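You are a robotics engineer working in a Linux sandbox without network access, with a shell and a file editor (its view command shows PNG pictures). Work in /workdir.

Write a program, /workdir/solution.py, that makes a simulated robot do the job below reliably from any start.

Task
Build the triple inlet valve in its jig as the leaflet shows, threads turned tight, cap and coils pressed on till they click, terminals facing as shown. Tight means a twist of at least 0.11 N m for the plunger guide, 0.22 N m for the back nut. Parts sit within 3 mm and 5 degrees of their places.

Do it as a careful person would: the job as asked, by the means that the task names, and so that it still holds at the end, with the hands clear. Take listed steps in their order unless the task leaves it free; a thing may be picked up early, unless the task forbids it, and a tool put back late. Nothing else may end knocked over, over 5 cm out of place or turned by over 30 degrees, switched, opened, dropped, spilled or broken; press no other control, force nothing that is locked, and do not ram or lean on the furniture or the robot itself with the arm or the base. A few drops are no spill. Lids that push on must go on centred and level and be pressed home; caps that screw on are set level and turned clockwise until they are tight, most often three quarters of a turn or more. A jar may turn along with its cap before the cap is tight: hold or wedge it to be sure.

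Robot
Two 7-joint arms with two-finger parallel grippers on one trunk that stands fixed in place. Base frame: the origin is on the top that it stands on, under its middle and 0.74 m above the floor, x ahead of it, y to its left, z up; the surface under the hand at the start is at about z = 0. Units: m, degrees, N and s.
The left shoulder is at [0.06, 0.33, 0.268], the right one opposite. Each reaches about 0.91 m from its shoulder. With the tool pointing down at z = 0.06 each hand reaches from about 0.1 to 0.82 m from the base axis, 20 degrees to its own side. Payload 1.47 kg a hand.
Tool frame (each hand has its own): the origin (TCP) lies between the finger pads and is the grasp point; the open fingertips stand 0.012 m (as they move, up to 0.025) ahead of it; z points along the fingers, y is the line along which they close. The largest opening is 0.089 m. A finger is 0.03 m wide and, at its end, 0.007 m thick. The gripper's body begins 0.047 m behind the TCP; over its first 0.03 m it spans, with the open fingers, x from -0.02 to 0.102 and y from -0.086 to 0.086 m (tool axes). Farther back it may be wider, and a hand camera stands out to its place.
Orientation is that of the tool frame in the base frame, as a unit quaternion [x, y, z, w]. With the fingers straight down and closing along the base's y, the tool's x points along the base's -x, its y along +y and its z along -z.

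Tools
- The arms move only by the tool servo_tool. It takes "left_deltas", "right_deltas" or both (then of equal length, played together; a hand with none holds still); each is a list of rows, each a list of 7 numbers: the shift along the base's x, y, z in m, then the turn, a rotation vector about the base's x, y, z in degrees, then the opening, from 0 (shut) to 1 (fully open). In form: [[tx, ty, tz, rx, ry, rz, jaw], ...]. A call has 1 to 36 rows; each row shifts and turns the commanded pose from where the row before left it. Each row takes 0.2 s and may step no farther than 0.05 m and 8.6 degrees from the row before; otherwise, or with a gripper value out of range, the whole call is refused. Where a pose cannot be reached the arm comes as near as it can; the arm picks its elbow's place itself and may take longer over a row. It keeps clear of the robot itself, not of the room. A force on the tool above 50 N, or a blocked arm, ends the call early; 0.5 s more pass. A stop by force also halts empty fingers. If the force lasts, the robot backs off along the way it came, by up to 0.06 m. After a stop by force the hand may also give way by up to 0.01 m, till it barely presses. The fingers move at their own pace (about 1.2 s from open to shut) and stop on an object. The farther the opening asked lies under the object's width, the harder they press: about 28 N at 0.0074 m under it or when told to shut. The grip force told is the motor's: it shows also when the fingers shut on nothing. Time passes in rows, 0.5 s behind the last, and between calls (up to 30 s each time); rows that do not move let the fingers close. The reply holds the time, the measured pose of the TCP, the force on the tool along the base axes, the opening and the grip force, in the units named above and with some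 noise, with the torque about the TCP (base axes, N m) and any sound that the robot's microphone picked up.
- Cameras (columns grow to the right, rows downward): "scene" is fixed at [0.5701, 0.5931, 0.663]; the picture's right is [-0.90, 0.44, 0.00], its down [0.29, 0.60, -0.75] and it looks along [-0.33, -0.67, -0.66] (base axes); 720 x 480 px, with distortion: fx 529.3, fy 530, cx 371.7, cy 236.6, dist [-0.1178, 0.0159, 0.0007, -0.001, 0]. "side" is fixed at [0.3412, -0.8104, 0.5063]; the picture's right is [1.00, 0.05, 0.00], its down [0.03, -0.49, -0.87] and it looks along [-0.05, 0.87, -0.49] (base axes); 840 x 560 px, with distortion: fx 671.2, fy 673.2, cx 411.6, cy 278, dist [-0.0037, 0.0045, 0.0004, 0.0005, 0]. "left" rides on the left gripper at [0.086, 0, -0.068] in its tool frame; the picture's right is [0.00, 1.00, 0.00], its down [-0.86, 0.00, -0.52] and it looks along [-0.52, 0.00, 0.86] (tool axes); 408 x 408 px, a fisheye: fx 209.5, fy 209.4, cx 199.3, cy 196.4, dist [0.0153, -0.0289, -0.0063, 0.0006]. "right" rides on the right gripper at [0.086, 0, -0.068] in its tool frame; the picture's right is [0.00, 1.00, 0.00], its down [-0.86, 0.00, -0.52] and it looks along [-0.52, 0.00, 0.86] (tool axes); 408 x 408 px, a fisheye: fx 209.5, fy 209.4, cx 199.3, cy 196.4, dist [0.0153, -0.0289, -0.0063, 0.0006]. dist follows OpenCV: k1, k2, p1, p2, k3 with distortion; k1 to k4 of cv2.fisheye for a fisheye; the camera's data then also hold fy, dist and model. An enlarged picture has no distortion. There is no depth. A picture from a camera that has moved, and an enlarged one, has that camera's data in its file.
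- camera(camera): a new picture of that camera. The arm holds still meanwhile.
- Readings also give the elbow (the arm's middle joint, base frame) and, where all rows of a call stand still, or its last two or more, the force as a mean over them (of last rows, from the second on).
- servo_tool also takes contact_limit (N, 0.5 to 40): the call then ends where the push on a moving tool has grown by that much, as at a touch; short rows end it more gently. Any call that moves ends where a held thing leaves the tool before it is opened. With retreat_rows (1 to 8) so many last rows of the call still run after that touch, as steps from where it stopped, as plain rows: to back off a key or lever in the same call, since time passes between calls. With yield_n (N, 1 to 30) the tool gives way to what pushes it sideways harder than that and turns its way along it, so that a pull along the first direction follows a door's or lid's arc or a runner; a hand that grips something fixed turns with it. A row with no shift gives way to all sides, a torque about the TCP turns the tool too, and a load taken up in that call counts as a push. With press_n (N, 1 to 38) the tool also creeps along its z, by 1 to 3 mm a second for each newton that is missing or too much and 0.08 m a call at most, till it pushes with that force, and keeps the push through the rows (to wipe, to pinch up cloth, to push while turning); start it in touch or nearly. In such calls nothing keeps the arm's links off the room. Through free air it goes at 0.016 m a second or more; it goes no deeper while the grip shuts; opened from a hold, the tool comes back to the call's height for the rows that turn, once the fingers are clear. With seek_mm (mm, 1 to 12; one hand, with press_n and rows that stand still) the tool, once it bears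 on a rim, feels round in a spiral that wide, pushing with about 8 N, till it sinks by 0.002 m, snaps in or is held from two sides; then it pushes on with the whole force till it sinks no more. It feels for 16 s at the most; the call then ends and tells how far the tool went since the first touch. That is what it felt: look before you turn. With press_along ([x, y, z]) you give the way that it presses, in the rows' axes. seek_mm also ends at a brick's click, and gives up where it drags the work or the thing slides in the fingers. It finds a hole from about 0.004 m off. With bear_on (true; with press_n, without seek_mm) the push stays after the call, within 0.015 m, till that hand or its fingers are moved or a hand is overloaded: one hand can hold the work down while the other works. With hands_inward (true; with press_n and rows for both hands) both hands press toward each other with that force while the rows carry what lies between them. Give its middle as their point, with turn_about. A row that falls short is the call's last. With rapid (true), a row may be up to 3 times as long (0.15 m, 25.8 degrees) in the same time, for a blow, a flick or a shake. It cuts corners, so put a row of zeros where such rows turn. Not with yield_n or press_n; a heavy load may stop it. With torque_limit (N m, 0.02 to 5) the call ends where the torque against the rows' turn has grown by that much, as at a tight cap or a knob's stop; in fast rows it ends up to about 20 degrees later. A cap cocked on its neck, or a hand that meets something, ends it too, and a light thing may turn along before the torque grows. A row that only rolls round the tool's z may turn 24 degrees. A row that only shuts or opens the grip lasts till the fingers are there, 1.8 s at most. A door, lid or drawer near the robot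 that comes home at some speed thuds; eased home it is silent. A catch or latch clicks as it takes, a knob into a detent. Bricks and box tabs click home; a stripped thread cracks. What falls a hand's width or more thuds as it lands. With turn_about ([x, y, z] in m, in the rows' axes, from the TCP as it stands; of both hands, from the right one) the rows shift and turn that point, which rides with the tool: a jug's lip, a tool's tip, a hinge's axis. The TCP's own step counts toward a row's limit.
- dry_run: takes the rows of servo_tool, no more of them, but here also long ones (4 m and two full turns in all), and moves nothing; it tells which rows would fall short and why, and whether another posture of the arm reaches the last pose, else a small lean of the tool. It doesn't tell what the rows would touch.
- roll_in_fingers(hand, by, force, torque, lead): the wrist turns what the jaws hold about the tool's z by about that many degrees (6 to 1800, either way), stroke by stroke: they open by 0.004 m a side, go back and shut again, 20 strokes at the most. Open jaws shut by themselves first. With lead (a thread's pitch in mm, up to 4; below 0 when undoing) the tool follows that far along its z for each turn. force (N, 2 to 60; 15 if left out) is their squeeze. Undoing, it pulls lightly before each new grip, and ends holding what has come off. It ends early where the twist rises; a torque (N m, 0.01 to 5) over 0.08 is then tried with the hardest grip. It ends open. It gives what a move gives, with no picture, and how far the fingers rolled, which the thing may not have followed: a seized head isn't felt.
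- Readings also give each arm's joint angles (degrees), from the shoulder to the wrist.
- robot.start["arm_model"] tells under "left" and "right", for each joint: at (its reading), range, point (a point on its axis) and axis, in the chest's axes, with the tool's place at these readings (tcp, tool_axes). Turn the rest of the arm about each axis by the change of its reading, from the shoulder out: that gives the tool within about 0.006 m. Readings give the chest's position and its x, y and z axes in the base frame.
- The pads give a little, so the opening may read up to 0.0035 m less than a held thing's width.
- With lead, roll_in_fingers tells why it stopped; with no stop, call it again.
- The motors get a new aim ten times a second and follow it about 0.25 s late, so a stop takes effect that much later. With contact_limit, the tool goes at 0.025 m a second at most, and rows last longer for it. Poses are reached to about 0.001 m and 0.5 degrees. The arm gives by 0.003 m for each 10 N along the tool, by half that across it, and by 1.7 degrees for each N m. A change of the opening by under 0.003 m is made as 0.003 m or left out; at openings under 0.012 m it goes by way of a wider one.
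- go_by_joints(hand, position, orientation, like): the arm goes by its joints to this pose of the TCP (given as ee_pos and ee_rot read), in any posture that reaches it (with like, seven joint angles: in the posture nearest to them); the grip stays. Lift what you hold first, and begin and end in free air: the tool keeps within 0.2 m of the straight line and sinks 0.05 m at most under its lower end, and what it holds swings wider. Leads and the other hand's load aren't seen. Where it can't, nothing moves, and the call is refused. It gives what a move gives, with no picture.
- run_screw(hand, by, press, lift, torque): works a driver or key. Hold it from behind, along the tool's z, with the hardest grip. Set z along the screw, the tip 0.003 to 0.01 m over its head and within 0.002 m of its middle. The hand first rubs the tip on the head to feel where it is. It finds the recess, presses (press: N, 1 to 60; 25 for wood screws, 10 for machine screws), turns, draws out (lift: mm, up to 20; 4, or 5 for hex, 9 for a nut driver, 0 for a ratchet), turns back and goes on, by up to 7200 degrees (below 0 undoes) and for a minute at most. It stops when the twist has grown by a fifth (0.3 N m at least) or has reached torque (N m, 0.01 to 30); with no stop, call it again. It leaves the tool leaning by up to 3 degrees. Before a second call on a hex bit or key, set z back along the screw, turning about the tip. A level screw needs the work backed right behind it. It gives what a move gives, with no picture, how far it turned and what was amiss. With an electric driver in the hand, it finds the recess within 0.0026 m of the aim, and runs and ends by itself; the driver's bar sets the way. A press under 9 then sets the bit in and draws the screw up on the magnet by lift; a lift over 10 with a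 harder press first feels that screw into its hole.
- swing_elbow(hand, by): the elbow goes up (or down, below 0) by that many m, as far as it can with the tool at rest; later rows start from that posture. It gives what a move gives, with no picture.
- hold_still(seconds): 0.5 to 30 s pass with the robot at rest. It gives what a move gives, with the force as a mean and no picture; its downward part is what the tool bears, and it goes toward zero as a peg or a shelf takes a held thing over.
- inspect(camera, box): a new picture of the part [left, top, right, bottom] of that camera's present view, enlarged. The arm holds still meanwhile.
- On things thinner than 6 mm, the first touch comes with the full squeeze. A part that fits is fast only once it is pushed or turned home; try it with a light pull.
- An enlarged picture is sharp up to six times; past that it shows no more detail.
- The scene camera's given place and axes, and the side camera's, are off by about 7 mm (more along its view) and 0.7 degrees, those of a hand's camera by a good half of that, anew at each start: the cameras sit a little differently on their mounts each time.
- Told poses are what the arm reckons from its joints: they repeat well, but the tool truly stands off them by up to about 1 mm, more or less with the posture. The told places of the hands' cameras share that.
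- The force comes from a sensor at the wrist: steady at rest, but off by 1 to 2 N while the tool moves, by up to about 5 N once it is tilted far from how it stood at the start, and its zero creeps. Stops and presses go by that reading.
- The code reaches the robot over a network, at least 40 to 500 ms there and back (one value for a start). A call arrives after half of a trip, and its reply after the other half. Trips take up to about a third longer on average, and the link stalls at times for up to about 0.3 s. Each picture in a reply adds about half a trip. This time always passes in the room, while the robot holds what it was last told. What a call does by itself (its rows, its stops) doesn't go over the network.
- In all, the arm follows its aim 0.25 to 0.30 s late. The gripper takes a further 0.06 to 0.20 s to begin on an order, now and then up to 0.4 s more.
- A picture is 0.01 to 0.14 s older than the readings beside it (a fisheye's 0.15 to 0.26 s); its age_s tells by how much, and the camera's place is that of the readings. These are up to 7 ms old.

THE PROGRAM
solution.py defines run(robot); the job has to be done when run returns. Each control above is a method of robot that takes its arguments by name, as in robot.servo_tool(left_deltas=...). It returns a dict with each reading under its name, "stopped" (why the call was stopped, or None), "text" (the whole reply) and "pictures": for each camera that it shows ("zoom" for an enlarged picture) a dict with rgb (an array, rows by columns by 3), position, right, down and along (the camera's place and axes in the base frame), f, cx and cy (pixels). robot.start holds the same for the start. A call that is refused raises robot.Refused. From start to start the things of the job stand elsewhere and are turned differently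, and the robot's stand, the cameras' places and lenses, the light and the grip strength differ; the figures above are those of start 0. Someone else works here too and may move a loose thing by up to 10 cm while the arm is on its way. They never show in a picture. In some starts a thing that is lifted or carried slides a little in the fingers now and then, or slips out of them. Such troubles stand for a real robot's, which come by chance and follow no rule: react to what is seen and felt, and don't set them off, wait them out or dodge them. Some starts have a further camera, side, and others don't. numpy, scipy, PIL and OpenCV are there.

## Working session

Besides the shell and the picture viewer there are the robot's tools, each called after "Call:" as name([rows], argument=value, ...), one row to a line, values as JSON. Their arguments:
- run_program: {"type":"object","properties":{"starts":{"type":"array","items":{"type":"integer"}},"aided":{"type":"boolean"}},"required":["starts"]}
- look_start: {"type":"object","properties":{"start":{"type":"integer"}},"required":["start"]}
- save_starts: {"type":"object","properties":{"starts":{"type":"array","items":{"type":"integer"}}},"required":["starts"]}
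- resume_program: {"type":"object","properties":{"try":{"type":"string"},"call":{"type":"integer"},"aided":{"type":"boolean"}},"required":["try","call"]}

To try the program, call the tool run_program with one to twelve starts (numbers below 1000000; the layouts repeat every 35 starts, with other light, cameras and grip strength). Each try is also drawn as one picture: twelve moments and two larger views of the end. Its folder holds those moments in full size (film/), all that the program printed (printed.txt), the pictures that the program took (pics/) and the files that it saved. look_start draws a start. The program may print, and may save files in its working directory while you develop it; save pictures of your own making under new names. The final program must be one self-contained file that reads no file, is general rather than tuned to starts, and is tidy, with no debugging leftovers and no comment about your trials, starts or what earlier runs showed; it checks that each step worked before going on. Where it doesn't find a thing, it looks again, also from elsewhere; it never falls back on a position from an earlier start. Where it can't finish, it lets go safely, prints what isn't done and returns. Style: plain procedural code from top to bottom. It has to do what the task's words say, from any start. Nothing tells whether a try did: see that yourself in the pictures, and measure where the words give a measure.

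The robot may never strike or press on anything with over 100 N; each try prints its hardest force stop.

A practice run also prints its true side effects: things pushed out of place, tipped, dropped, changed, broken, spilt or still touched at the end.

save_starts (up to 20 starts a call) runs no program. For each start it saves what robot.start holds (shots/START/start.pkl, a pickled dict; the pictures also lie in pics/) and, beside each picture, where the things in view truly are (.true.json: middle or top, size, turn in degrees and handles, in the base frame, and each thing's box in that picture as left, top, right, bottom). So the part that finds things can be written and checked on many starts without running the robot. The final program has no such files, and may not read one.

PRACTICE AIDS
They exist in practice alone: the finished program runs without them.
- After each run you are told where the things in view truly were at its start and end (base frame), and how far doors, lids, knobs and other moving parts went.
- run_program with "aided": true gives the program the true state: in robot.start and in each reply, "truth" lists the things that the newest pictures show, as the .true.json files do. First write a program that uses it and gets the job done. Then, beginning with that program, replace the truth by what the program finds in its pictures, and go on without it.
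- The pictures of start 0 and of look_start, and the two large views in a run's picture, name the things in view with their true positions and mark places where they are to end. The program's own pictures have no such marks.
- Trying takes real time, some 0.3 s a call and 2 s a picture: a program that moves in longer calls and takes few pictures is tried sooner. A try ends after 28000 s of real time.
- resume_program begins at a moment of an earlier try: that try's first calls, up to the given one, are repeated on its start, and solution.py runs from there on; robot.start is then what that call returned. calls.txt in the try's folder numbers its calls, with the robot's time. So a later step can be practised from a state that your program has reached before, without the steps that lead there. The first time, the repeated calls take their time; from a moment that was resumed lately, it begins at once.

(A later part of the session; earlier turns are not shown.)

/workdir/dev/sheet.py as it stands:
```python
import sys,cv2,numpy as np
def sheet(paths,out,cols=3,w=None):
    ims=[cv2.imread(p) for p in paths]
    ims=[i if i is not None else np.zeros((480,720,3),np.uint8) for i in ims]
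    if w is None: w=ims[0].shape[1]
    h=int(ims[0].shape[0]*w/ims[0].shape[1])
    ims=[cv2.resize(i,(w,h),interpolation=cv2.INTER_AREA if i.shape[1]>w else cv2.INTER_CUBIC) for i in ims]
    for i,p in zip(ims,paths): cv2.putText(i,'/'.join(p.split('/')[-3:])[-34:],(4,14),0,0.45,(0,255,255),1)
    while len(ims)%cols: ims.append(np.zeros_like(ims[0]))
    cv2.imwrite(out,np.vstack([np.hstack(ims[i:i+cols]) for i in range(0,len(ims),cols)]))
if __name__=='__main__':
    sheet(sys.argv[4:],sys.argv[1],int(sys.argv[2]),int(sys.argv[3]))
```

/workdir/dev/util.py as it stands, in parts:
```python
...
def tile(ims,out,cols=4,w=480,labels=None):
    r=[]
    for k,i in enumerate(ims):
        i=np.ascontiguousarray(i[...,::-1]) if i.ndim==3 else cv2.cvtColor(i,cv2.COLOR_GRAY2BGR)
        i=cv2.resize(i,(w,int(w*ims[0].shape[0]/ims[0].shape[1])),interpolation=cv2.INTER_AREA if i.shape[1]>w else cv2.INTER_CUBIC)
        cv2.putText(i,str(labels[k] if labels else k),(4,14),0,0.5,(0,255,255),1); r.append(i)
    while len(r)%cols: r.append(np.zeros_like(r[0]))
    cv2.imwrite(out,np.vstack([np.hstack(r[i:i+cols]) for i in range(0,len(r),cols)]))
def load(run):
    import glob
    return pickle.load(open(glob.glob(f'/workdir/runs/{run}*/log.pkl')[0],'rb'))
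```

```bash
cd /workdir; ls; ls dev runs; cat dev/base.py; cat dev/e5.py; cat dev/util.py; cat dev/cal0.py; cat dev/truth.py
```

```text
dev
pics
runs
shots
solution.py
start0
dev:
a.png
b.png
base.py
cal0.py
cal1.py
cal_left0.npy
e1.py
e2.py
e3.py
e4.py
e5.py
sheet.py
truth.py
util.py

runs:
003_start2
004_start0
005_start0
006_start0
007_start0
008_start0
009_start12
009_start27
009_start3
009_start8
010_start12
010_start27
010_start3
010_start8
import numpy as np, cv2, json, time, pickle
from scipy.spatial.transform import Rotation as Rot
CAM_AT=np.array([0.086,0,-0.068])
class S: pass
def upd(r):
    if 'left_ee_pos' in r: S.r=r
    return r
def pose(h):
    return np.array(S.r[h+'_ee_pos'],float), Rot.from_quat(S.r[h+'_ee_rot']).as_matrix()
def down(psi,tilt=0,roll=0):
    return (Rot.from_euler('z',psi,degrees=True)*Rot.from_euler('x',180,degrees=True)*Rot.from_euler('y',tilt,degrees=True)*Rot.from_euler('x',roll,degrees=True)).as_matrix()
def move(h,p,R,jaw,step=0.03,astep=8,**kw):
    p0,R0=S.cmd[h]
    d=np.array(p)-p0; w=Rot.from_matrix(R@R0.T).as_rotvec(degrees=True)
    n=int(max(1,np.ceil(np.linalg.norm(d)/step),np.ceil(np.linalg.norm(w)/astep)))
    rows=[[float(v) for v in (*(d/n),*(w/n),jaw)] for i in range(n)]+[[0,0,0,0,0,0,jaw]]
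    S.cmd[h]=(np.array(p,float),R)
    for i in range(0,len(rows),36):
        r=upd(S.robot.servo_tool(**{h+'_deltas':rows[i:i+36]},**kw))
        if r['stopped'] or np.linalg.norm(pose(h)[0]-p)>0.004 and i+36>=len(rows): print('stopped',r['stopped'],r['text']); S.cmd[h]=pose(h); break
    return r
def err(h):
    p,R=pose(h); p0,R0=S.cmd[h]
    return np.round((p-p0)*1000,1),np.round(Rot.from_matrix(R@R0.T).as_rotvec(degrees=True),2)
def fish_px(c,P):
    d=np.array(P)-np.array(c['position'])
    x,y,z=d@np.array(c['right']),d@np.array(c['down']),d@np.array(c['along'])
    r=np.hypot(x,y); th=np.arctan2(r,z); k=c['dist']
    td=th*(1+k[0]*th**2+k[1]*th**4+k[2]*th**6+k[3]*th**8)
    return c['cx']+c['f']*td*x/r, c['cy']+c['fy']*td*y/r, np.linalg.norm(d)
def cam_now(h):
    c0=S.start['pictures'][h]; p0=np.array(S.start[h+'_ee_pos']); R0=Rot.from_quat(S.start[h+'_ee_rot']).as_matrix()
    p,R=pose(h); c=dict(c0); T=R@R0.T
    c['position']=p+T@(np.array(c0['position'])-p0)
    for k in ('right','down','along'): c[k]=T@np.array(c0[k])
    return c
def zoom(h,P,half,tag=''):
    u,v,d=fish_px(cam_now(h),P); w=max(half/d*209.5,20)
    r=upd(S.robot.inspect(camera=h,box=[float(max(u-w,0)),float(max(v-w,0)),float(min(u+w,407)),float(min(v+w,407))]))
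    z=dict(r['pictures']['zoom']); z.update(tag=tag,hand=h,tcp=pose(h),width=S.r[h+'_gripper_width'],joints=S.r[h+'_joint angles'])
    S.log.append(z)
    return z
def view(h,P,psi,tilt,dist,jaw=1,roll=0):
    R=down(psi,tilt,roll); a=R@np.array([-0.517,0,0.856])
    return move(h,np.array(P)-a*dist-R@CAM_AT,R,jaw)
def init(robot):
    S.robot=robot; S.start=robot.start; S.r=robot.start; S.cmd={h:pose(h) for h in ('left','right')}; S.log=[]
def save():
    pickle.dump(S.log,open('log.pkl','wb'))
def polar(h,p,psi,tilt,jaw):
    s=1 if h=='left' else -1; sh=np.array([0.06,0.33*s])
    p0,R0=pose(h); p=np.array(p,float)
    a0=np.arctan2(*(p0[:2]-sh)[::-1]); a1=np.arctan2(*(p[:2]-sh)[::-1]); r0=np.linalg.norm(p0[:2]-sh); r1=np.linalg.norm(p[:2]-sh)
    psi0,tilt0=S.ang[h]
    n=int(max(abs(a1-a0)*max(r0,r1)/0.03,np.linalg.norm(p-p0)/0.03,abs(psi-psi0)/8,1))+1
    rows=[]
    for k in range(1,n+1):
        t=k/n; a=a0+(a1-a0)*t; r=r0+(r1-r0)*t
        q=np.r_[sh+r*np.array([np.cos(a),np.sin(a)]),(S.z0 if k>1 else p0[2])]
        if k==1: S.z0=p0[2]
        q[2]=S.z0+(p[2]-S.z0)*t
        R=down(psi0+(psi-psi0)*t,tilt0+(tilt-tilt0)*t)
        rows.append([float(v) for v in (*(q-p0),*Rot.from_matrix(R@R0.T).as_rotvec(degrees=True),jaw)]); p0,R0=q,R
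    rows.append([0,0,0,0,0,0,jaw])
    for i in range(0,len(rows),36): r=upd(S.robot.servo_tool(**{h+'_deltas':rows[i:i+36]}))
    S.ang[h]=(psi,tilt); S.cmd[h]=(p,R)
    if abs(err(h)[0]).max()>3 or r['stopped']: print(h,p,psi,*err(h),r[h+'_joint angles'],r['stopped'],[v for k,v in r.items() if 'reach' in k])
def run(robot):
    init(robot); t0=time.time(); S.ang={h:(-180 if robot.start[h+'_joint angles'][6]*s<0 else 180,0) for h,s in (('left',1),('right',-1))}
    polar('right',[0.25,-0.6,0.3],30,0,1)
    for h,s in (('left',1),('right',-1)):
        for x,y,psi in ((0.38,0.56,-90),(0.43,0.38,-90),(0.44,0.2,-90),(0.44,0.02,-90),(0.27,0.0,-90),(0.17,0.0,-50),(0.18,0.16,-20),(0.28,0.27,0),(0.27,0.45,0),(0.2,0.6,0)):
            polar(h,[x,y*s,0.28],psi*s,0,1)
            for v in (45,140):
                for u in (90,195):
                    r=robot.inspect(camera=h,box=[u,v,u+115,v+115]); z=dict(r['pictures']['zoom']); z.update(hand=h,tcp=pose(h),tag='survey'); S.log.append(z)
        polar(h,[0.25,0.6*s,0.3],-30*s,0,1)
    print(time.time()-t0,[(z['f'],z['cx'],z['cy']) for z in S.log[:6]])
    save()
import pickle,cv2,numpy as np
def tile(ims,out,cols=4,w=480,labels=None):
    r=[]
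    for k,i in enumerate(ims):
        i=np.ascontiguousarray(i[...,::-1]) if i.ndim==3 else cv2.cvtColor(i,cv2.COLOR_GRAY2BGR)
        i=cv2.resize(i,(w,int(w*ims[0].shape[0]/ims[0].shape[1])),interpolation=cv2.INTER_AREA if i.shape[1]>w else cv2.INTER_CUBIC)
        cv2.putText(i,str(labels[k] if labels else k),(4,14),0,0.5,(0,255,255),1); r.append(i)
    while len(r)%cols: r.append(np.zeros_like(r[0]))
    cv2.imwrite(out,np.vstack([np.hstack(r[i:i+cols]) for i in range(0,len(r),cols)]))
def load(run):
    import glob
    return pickle.load(open(glob.glob(f'/workdir/runs/{run}*/log.pkl')[0],'rb'))
import sys; sys.path.insert(0,'/workdir/dev')
from util import *
from scipy.spatial.transform import Rotation as Rot
from scipy.optimize import least_squares
L=load('007')
def cam(z,c=np.zeros(6)):
    A=np.column_stack([z['right'],z['down'],z['along']]).astype(float)
    u,_,vt=np.linalg.svd(A); A=u@vt
    return np.array(z['position'])+A@c[:3], A@Rot.from_rotvec(c[3:6]).as_matrix()
def proj(z,P,c=np.zeros(6)):
    p,A=cam(z,c); q=(np.array(P)-p)@A
    return q[...,:2]/q[...,2:]*z['f']+[z['cx'],z['cy']]
def back(z,uv,h,c=np.zeros(6)):
    p,A=cam(z,c); d=A@np.array([(uv[0]-z['cx'])/z['f'],(uv[1]-z['cy'])/z['f'],1]); return p+d*(h-p[2])/d[2]
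def ring(z,P,r,c):
    g=cv2.GaussianBlur(z['rgb'].astype(np.float32).mean(2),(0,0),0.7)
    from scipy.ndimage import map_coordinates
    a=np.arange(36)*np.pi/18; D=np.c_[np.cos(a),np.sin(a),0*a]; P=np.array(P,float)
    for rng in (0.6,0.4,0.25):
        rr=r*(1+np.linspace(-rng,rng,61))
        uv=proj(z,P+rr[None,:,None]*D[:,None],c)
        if uv.min()<1 or uv.max()>406: return None
        v=map_coordinates(g,[uv[...,1],uv[...,0]],order=3); d=np.gradient(v,axis=1); k=d.argmax(1); R=rr[k]
        s=least_squares(lambda x:(R-x[0]-D[:,:2]@x[1:])*1e4,[r,0,0],loss='cauchy').x
        P[:2]+=s[1:]
    return proj(z,P,c),s[0]
if __name__=='__main__':
    z=L[5]
    g=cv2.GaussianBlur(z['rgb'].mean(2),(0,0),1)
    for i in (4,5,16,17,29,38):
        z=L[i]; g=cv2.GaussianBlur(z['rgb'].mean(2).astype(np.float32),(0,0),1); m=(g<0.6*cv2.medianBlur(g.astype(np.uint8),61)).astype(np.uint8)
        n,l,st,ce=cv2.connectedComponentsWithStats(m)
        print(i,[(np.round(back(z,ce[k],0.03),4).tolist(),int(st[k,4])) for k in range(1,n) if 40<st[k,4]<1500])
import json,glob
def truth(s):
    th={}
    for f in glob.glob(f'/workdir/shots/{s%35}/pics/*.true.json'):
        for t in json.load(open(f))['things']:
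            th[(t['name'],tuple(t['centre']))]=t
    return list(th.values())
```

View /workdir/start0/pics/000_scene.png

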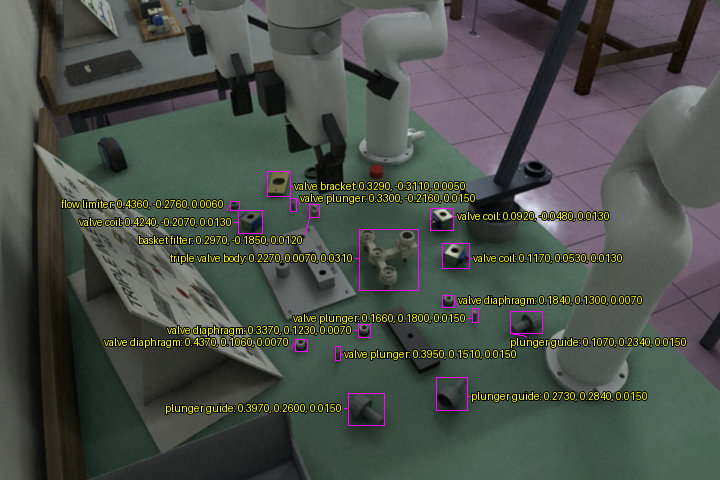

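```bash
cd /workdir; ls runs/003_start2/pics runs/005_start0/pics | head -80; python3 -c "
import sys; sys.path.insert(0,'dev')
from util import *
L=load('007')
tile([L[i]['rgb'] for i in range(26,47)],'dev/a.png',cols=6,w=320,labels=list(range(26,47)))
tile([L[i]['rgb'] for i in list(range(47,59))+list(range(67,90))],'dev/b.png',cols=7,w=280,labels=list(range(47,59))+list(range(67,90)))
"; cat shots/0/pics/*scene*.true.json | head -c 1500
```

```text
runs/003_start2/pics:
000_left.json
000_left.png
000_right.json
000_right.png
000_scene.json
000_scene.png
000_side.json
000_side.png
002_scene.json
002_scene.png
003_zoom.json
003_zoom.png
004_zoom.json
004_zoom.png
005_zoom.json
005_zoom.png
006_zoom.json
006_zoom.png
007_zoom.json
007_zoom.png

runs/005_start0/pics:
000_left.json
000_left.png
000_right.json
000_right.png
000_scene.json
000_scene.png
000_side.json
000_side.png
003_left.json
003_left.png
006_zoom.json
006_zoom.png
008_zoom.json
008_zoom.png
011_zoom.json
011_zoom.png
013_zoom.json
013_zoom.png
016_zoom.json
016_zoom.png
018_zoom.json
018_zoom.png
021_zoom.json
021_zoom.png
023_zoom.json
023_zoom.png
026_zoom.json
026_zoom.png
028_zoom.json
028_zoom.png
031_zoom.json
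031_zoom.png
033_zoom.json
033_zoom.png
036_zoom.json
036_zoom.png
038_zoom.json
038_zoom.png
042_zoom.json
042_zoom.png
045_zoom.json
045_zoom.png
047_zoom.json
047_zoom.png
050_zoom.json
050_zoom.png
052_zoom.json
052_zoom.png
055_zoom.json
055_zoom.png
057_zoom.json
057_zoom.png
060_zoom.json
060_zoom.png
062_zoom.json
062_zoom.png
065_zoom.json
{"time_s": 0.0, "things": [{"name": "triple valve body", "centre": [0.227, 0.007, 0.031], "size": [0.13, 0.085, 0.062], "yaw": 85.0, "tilt": 0, "foot_top_z": [0.0, 0.062], "box": [359, 229, 418, 290]}, {"name": "valve diaphragm", "centre": [0.184, 0.13, 0.007], "size": [0.018, 0.018, 0.013], "yaw": 35.0, "tilt": 0, "foot_top_z": [0.0, 0.013], "box": [442, 295, 454, 307]}, {"name": "valve plunger", "centre": [0.166, 0.18, 0.015], "size": [0.008, 0.008, 0.03], "yaw": 13.0, "tilt": 0, "foot_top_z": [0.0, 0.03], "box": [472, 308, 478, 322]}, {"name": "valve diaphragm", "centre": [0.337, 0.123, 0.007], "size": [0.018, 0.018, 0.013], "yaw": 153.0, "tilt": 0, "foot_top_z": [0.0, 0.013], "box": [358, 324, 370, 337]}, {"name": "valve plunger", "centre": [0.395, 0.151, 0.015], "size": [0.008, 0.008, 0.03], "yaw": 31.0, "tilt": 0, "foot_top_z": [0.0, 0.03], "box": [335, 346, 340, 360]}, {"name": "valve diaphragm", "centre": [0.437, 0.106, 0.007], "size": [0.018, 0.018, 0.013], "yaw": 100.0, "tilt": 0, "foot_top_z": [0.0, 0.013], "box": [295, 339, 307, 351]}, {"name": "valve plunger", "centre": [0.33, -0.216, 0.015], "size": [0.008, 0.008, 0.03], "yaw": -111.0, "tilt": 0, "foot_top_z": [0.0, 0.03], "box": [290, 198, 296, 211]}, {"name": "valve bracket", "centre": [0.329, -0.311, 0.005], "size": [0.08, 0.036, 0.009], "yaw": 62.0, "tilt": 0, "foot_top_z": [0.0, 0.009], "box": [267, 171, 290, 196]}, {"name": "flow limiter", "centre": [0.436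, -0.276, 0.006], "size": [0.018, 0.018, 0.011], "y
```

View /workdir/dev/a.png

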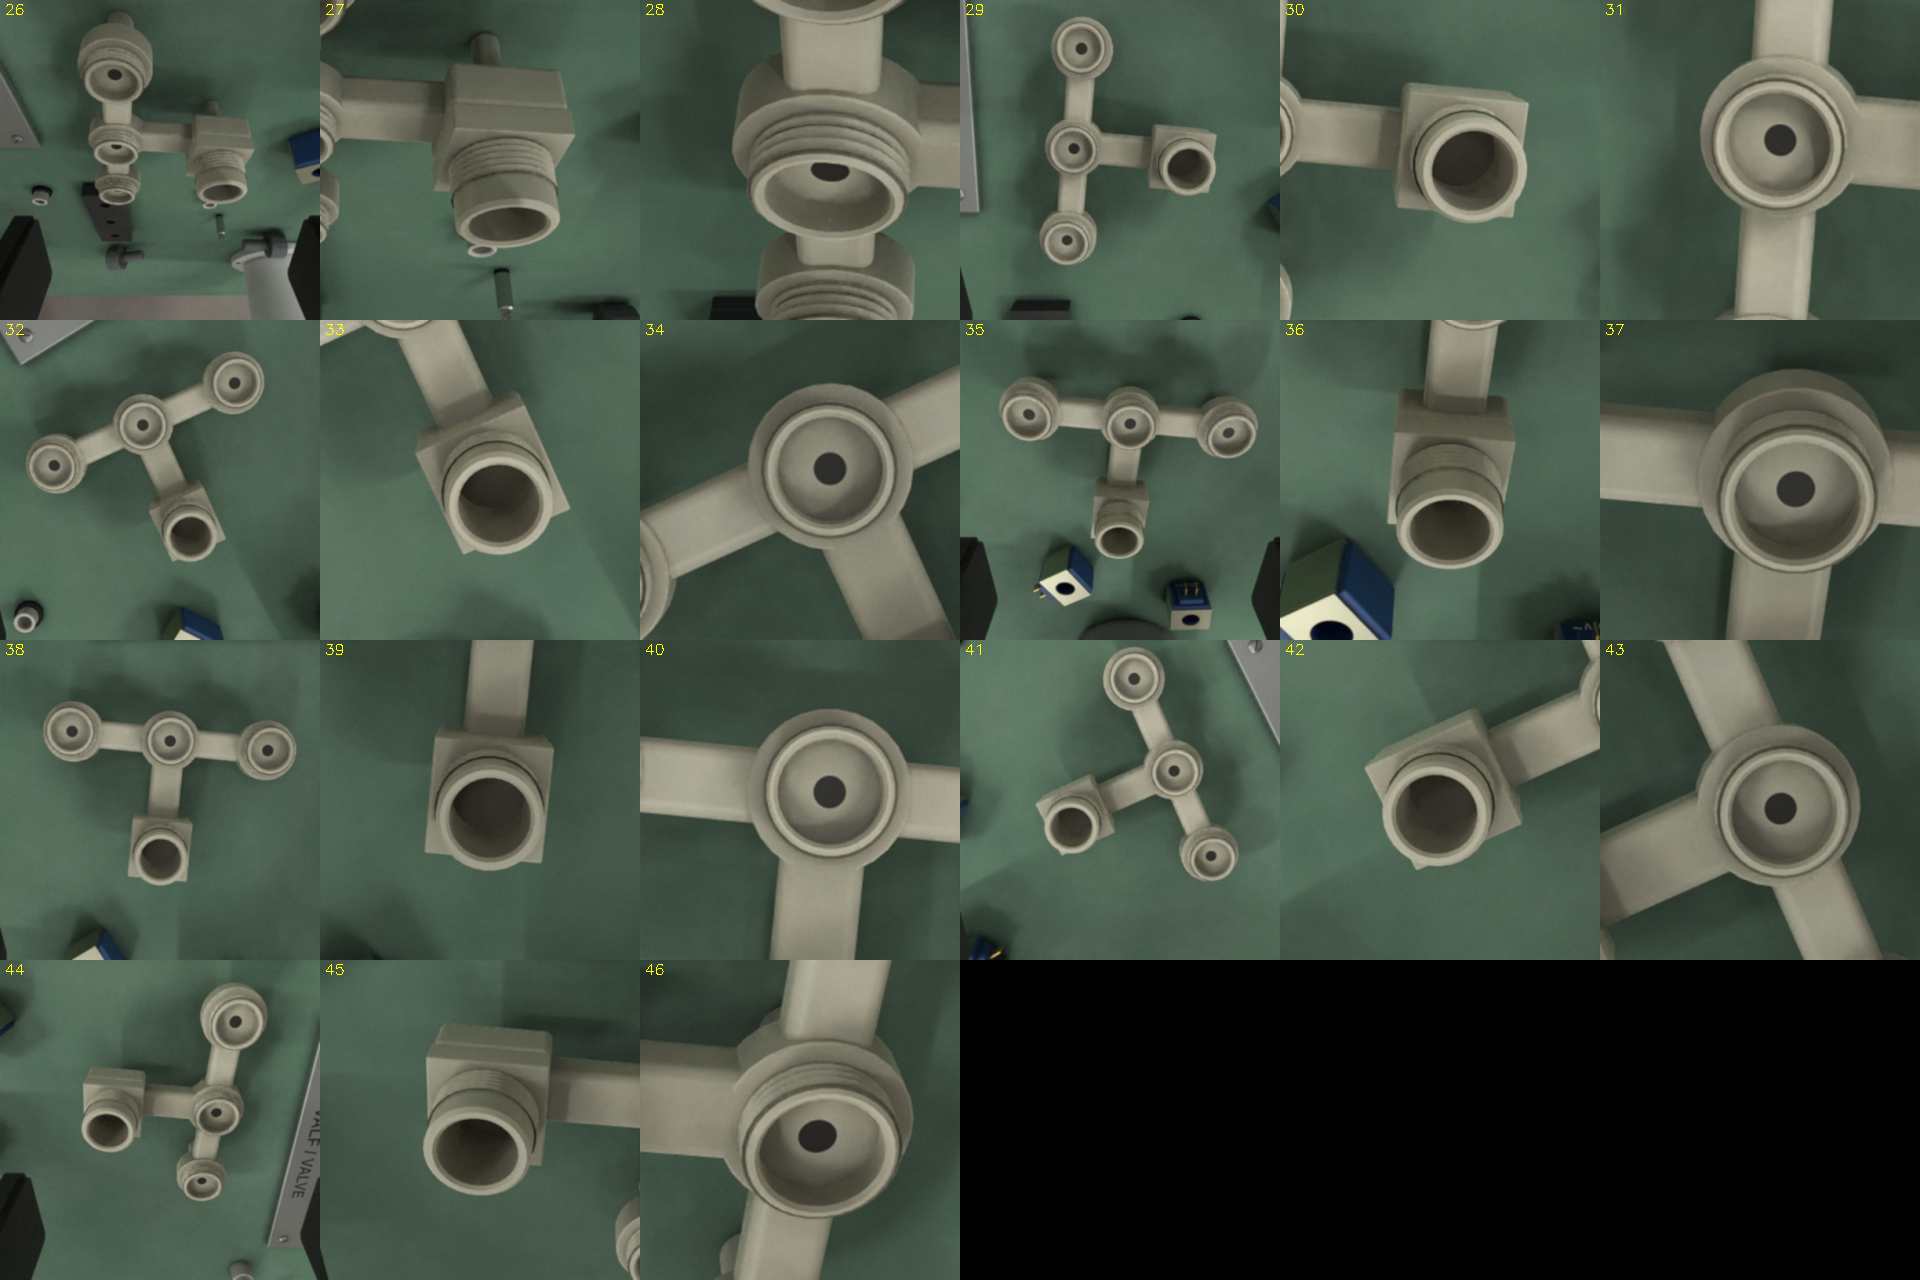

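View /workdir/dev/b.png

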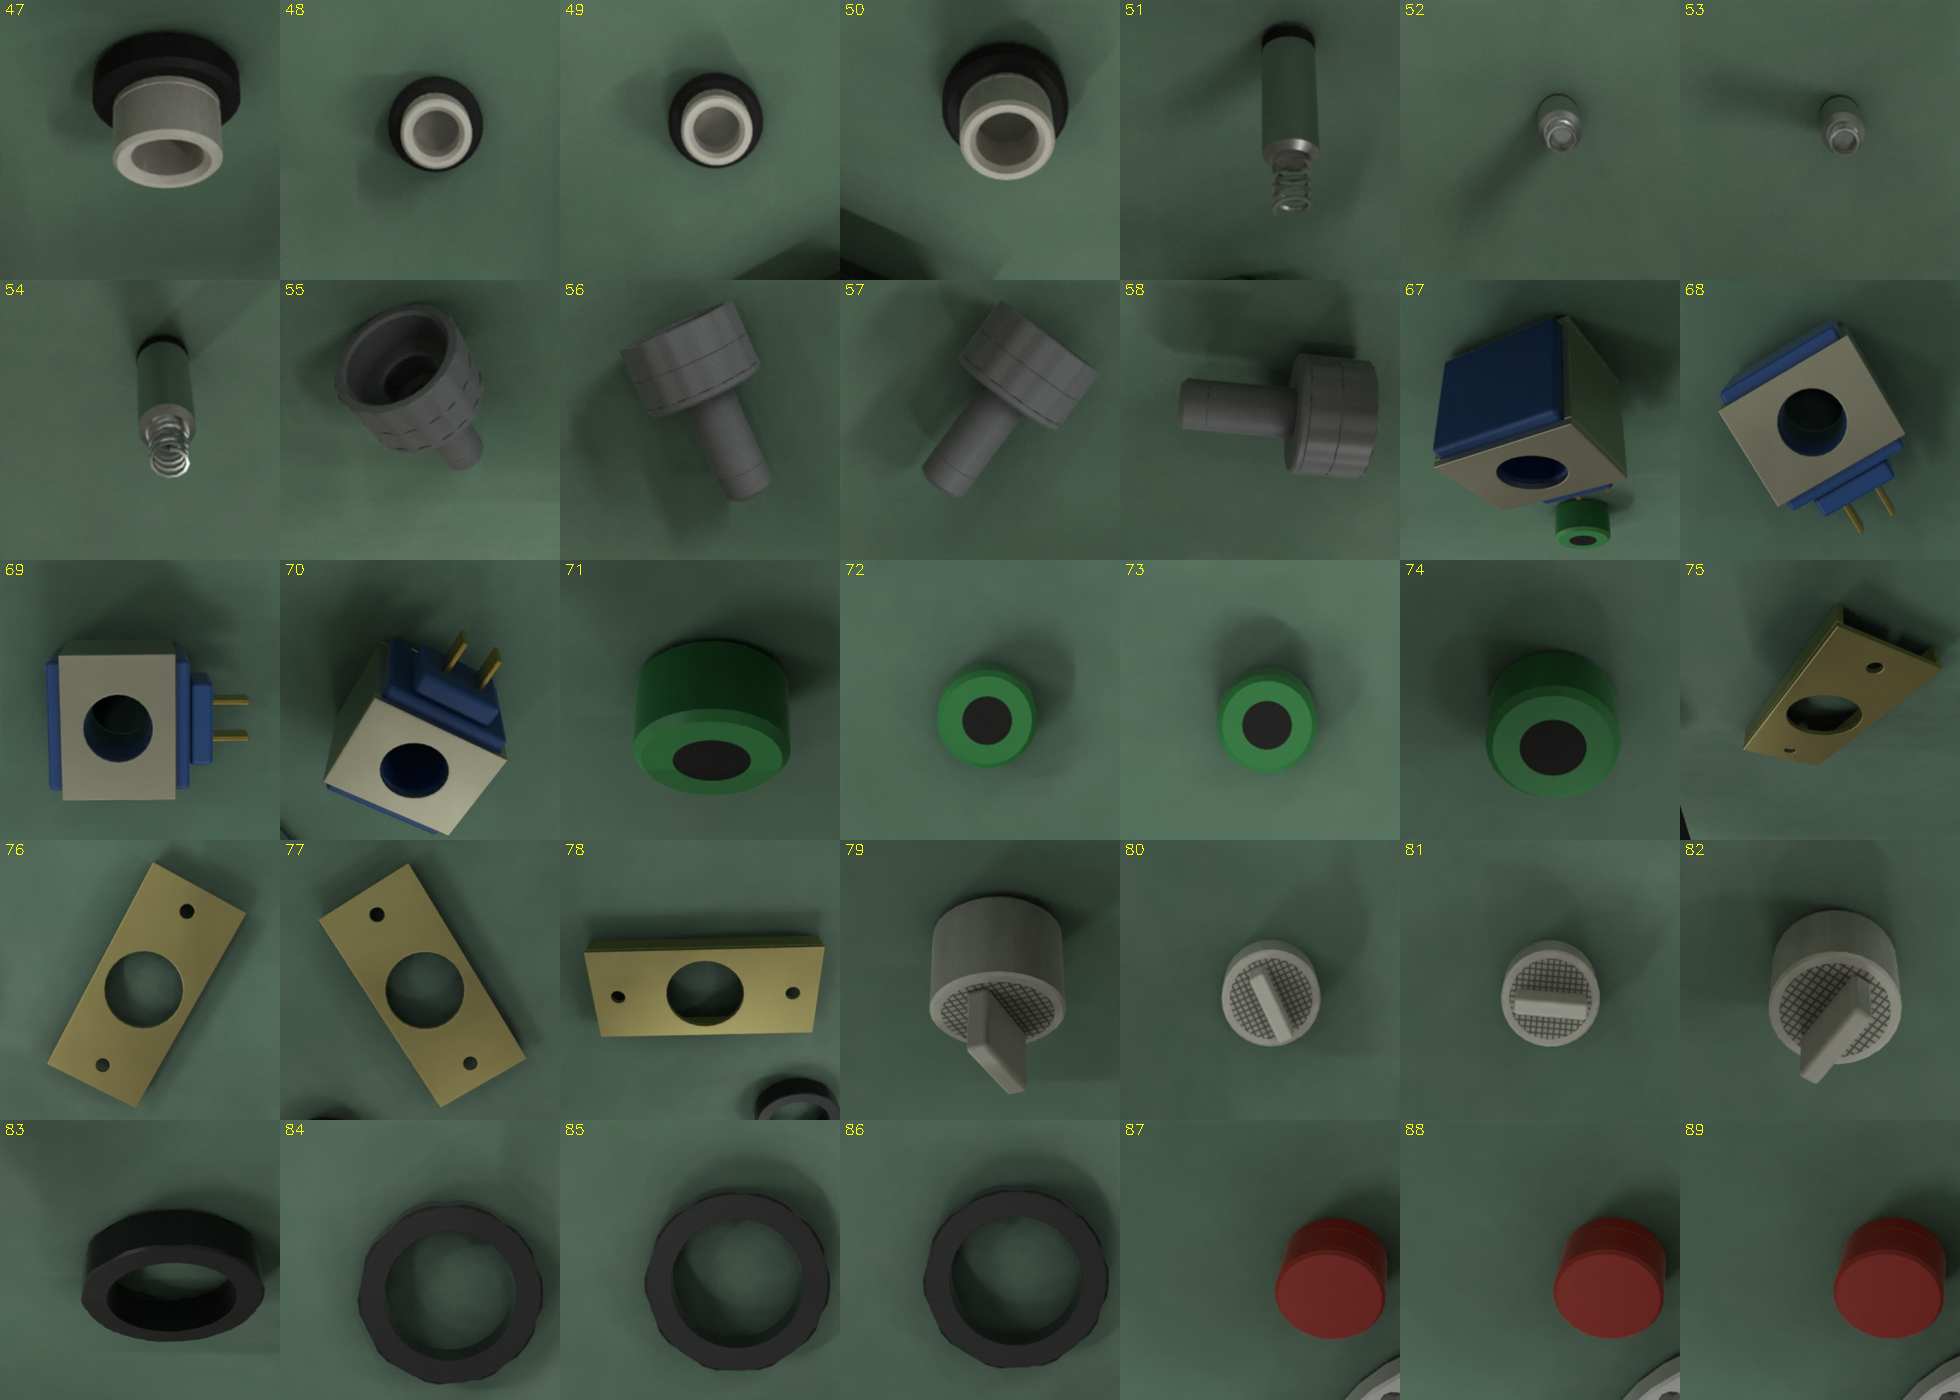

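```bash
cd /workdir; python3 -c "
import sys; sys.path.insert(0,'dev')
from util import *
L=load('007')
tile([L[i]['rgb'] for i in list(range(0,26,2))+list(range(59,67))],'dev/a.png',cols=7,w=280,labels=list(range(0,26,2))+list(range(59,67)))
"; python3 dev/sheet.py dev/b.png 3 660 runs/003_start2/pics/00[3-7]_zoom.png
```

```text
(no output)
```

View /workdir/dev/a.png

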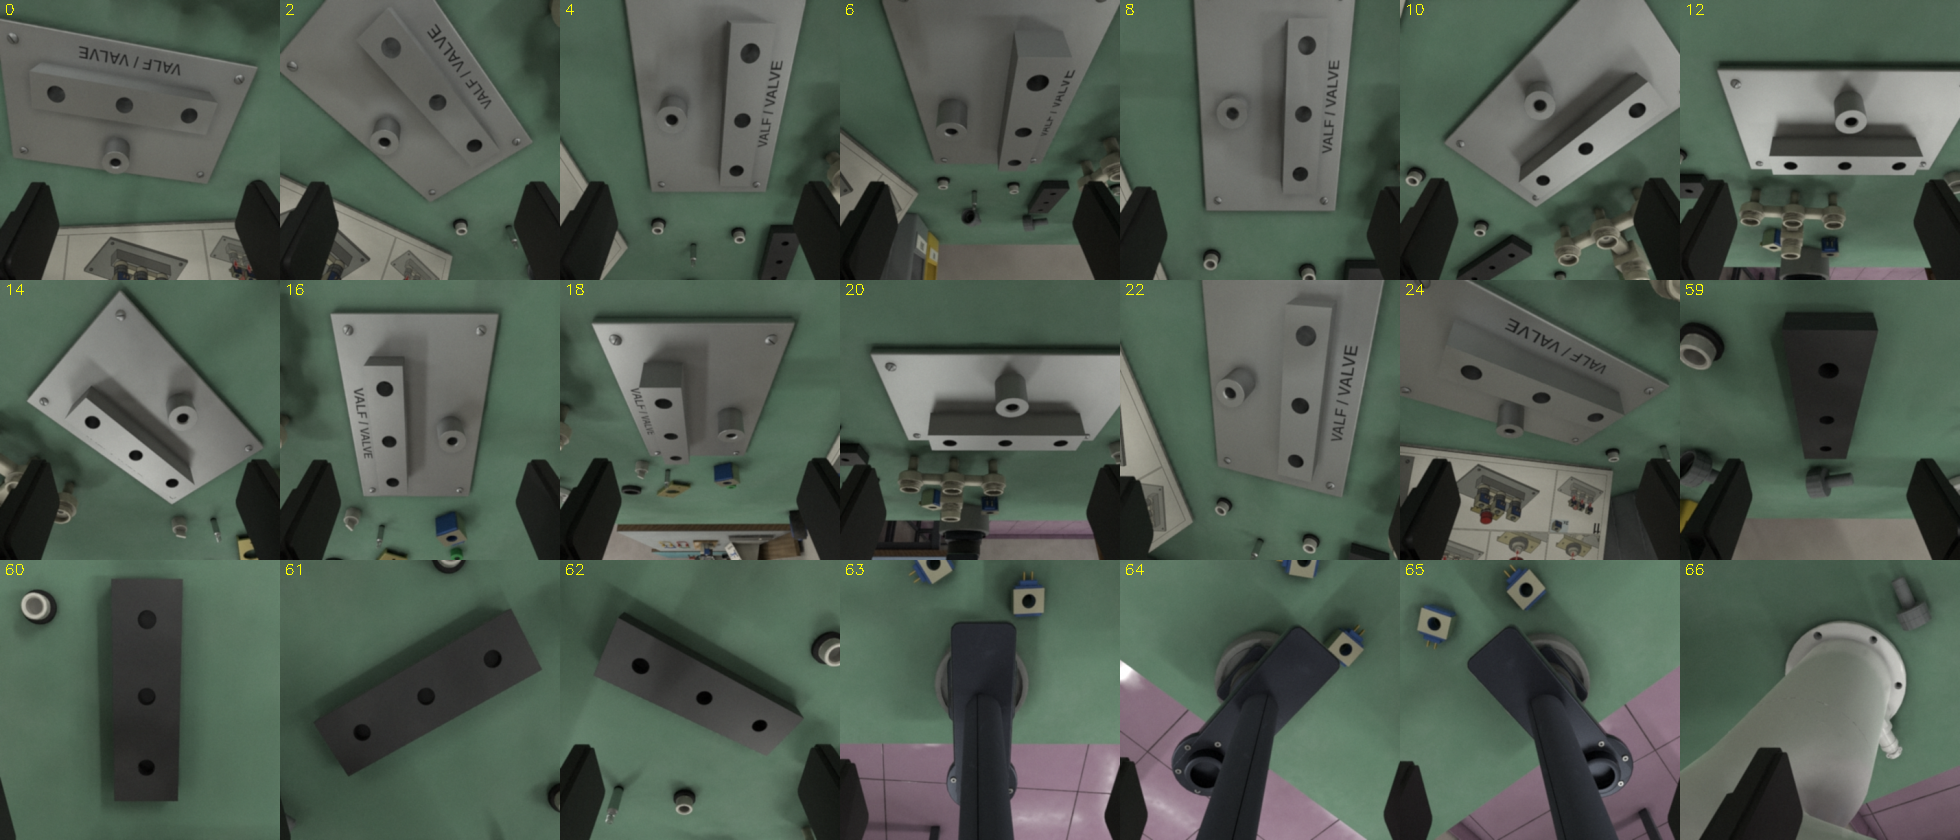

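View /workdir/dev/b.png

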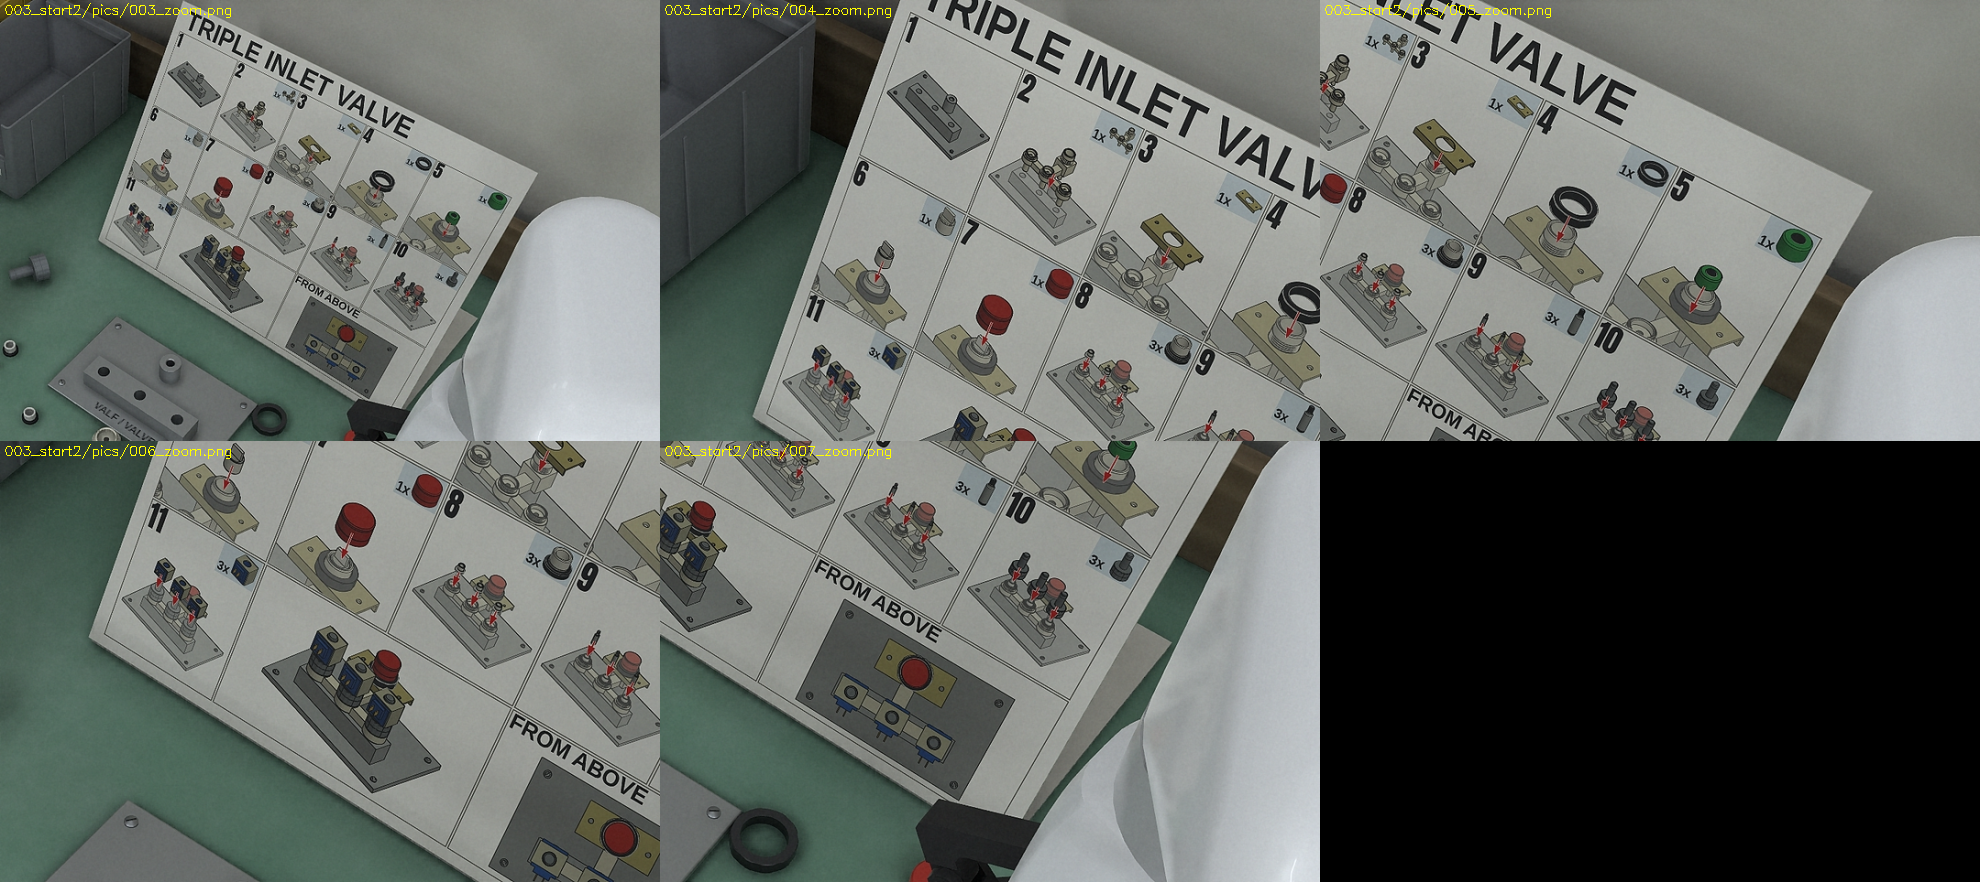

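```bash
cd /workdir; cat > dev/mos.py <<'E'
import sys; sys.path.insert(0,'/workdir/dev')
from util import *
def mosaic(L,res=0.0008,h=0.01):
    xs=np.arange(0.72,-0.2,-res); ys=np.arange(0.8,-0.8,-res)
    X,Y=np.meshgrid(xs,ys,indexing='ij'); P=np.stack([X,Y,X*0+h],-1).astype(np.float32)
    out=np.zeros(X.shape+(3,),np.uint8); best=np.full(X.shape,-1.0)
    for z in L:
        A=np.column_stack([z['right'],z['down'],z['along']]).astype(np.float32); d=P-np.array(z['position'],np.float32); q=d@A
        u=q[...,0]/q[...,2]*z['f']+z['cx']; v=q[...,1]/q[...,2]*z['f']+z['cy']
        ok=(q[...,2]>0)&(u>0)&(u<407)&(v>0)&(v<407); w=-d[...,2]/np.linalg.norm(d,axis=-1)
        m=ok&(w>best); im=cv2.remap(z['rgb'],u.astype(np.float32),v.astype(np.float32),cv2.INTER_LINEAR); out[m]=im[m]; best[m]=w[m]
    return out
if __name__=='__main__':
    cv2.imwrite(sys.argv[2],mosaic(load(sys.argv[1]))[...,::-1])
E
python3 dev/mos.py 010_start3 dev/a.png; python3 dev/mos.py 010_start12 dev/b.png
```

```text
(no output)
```

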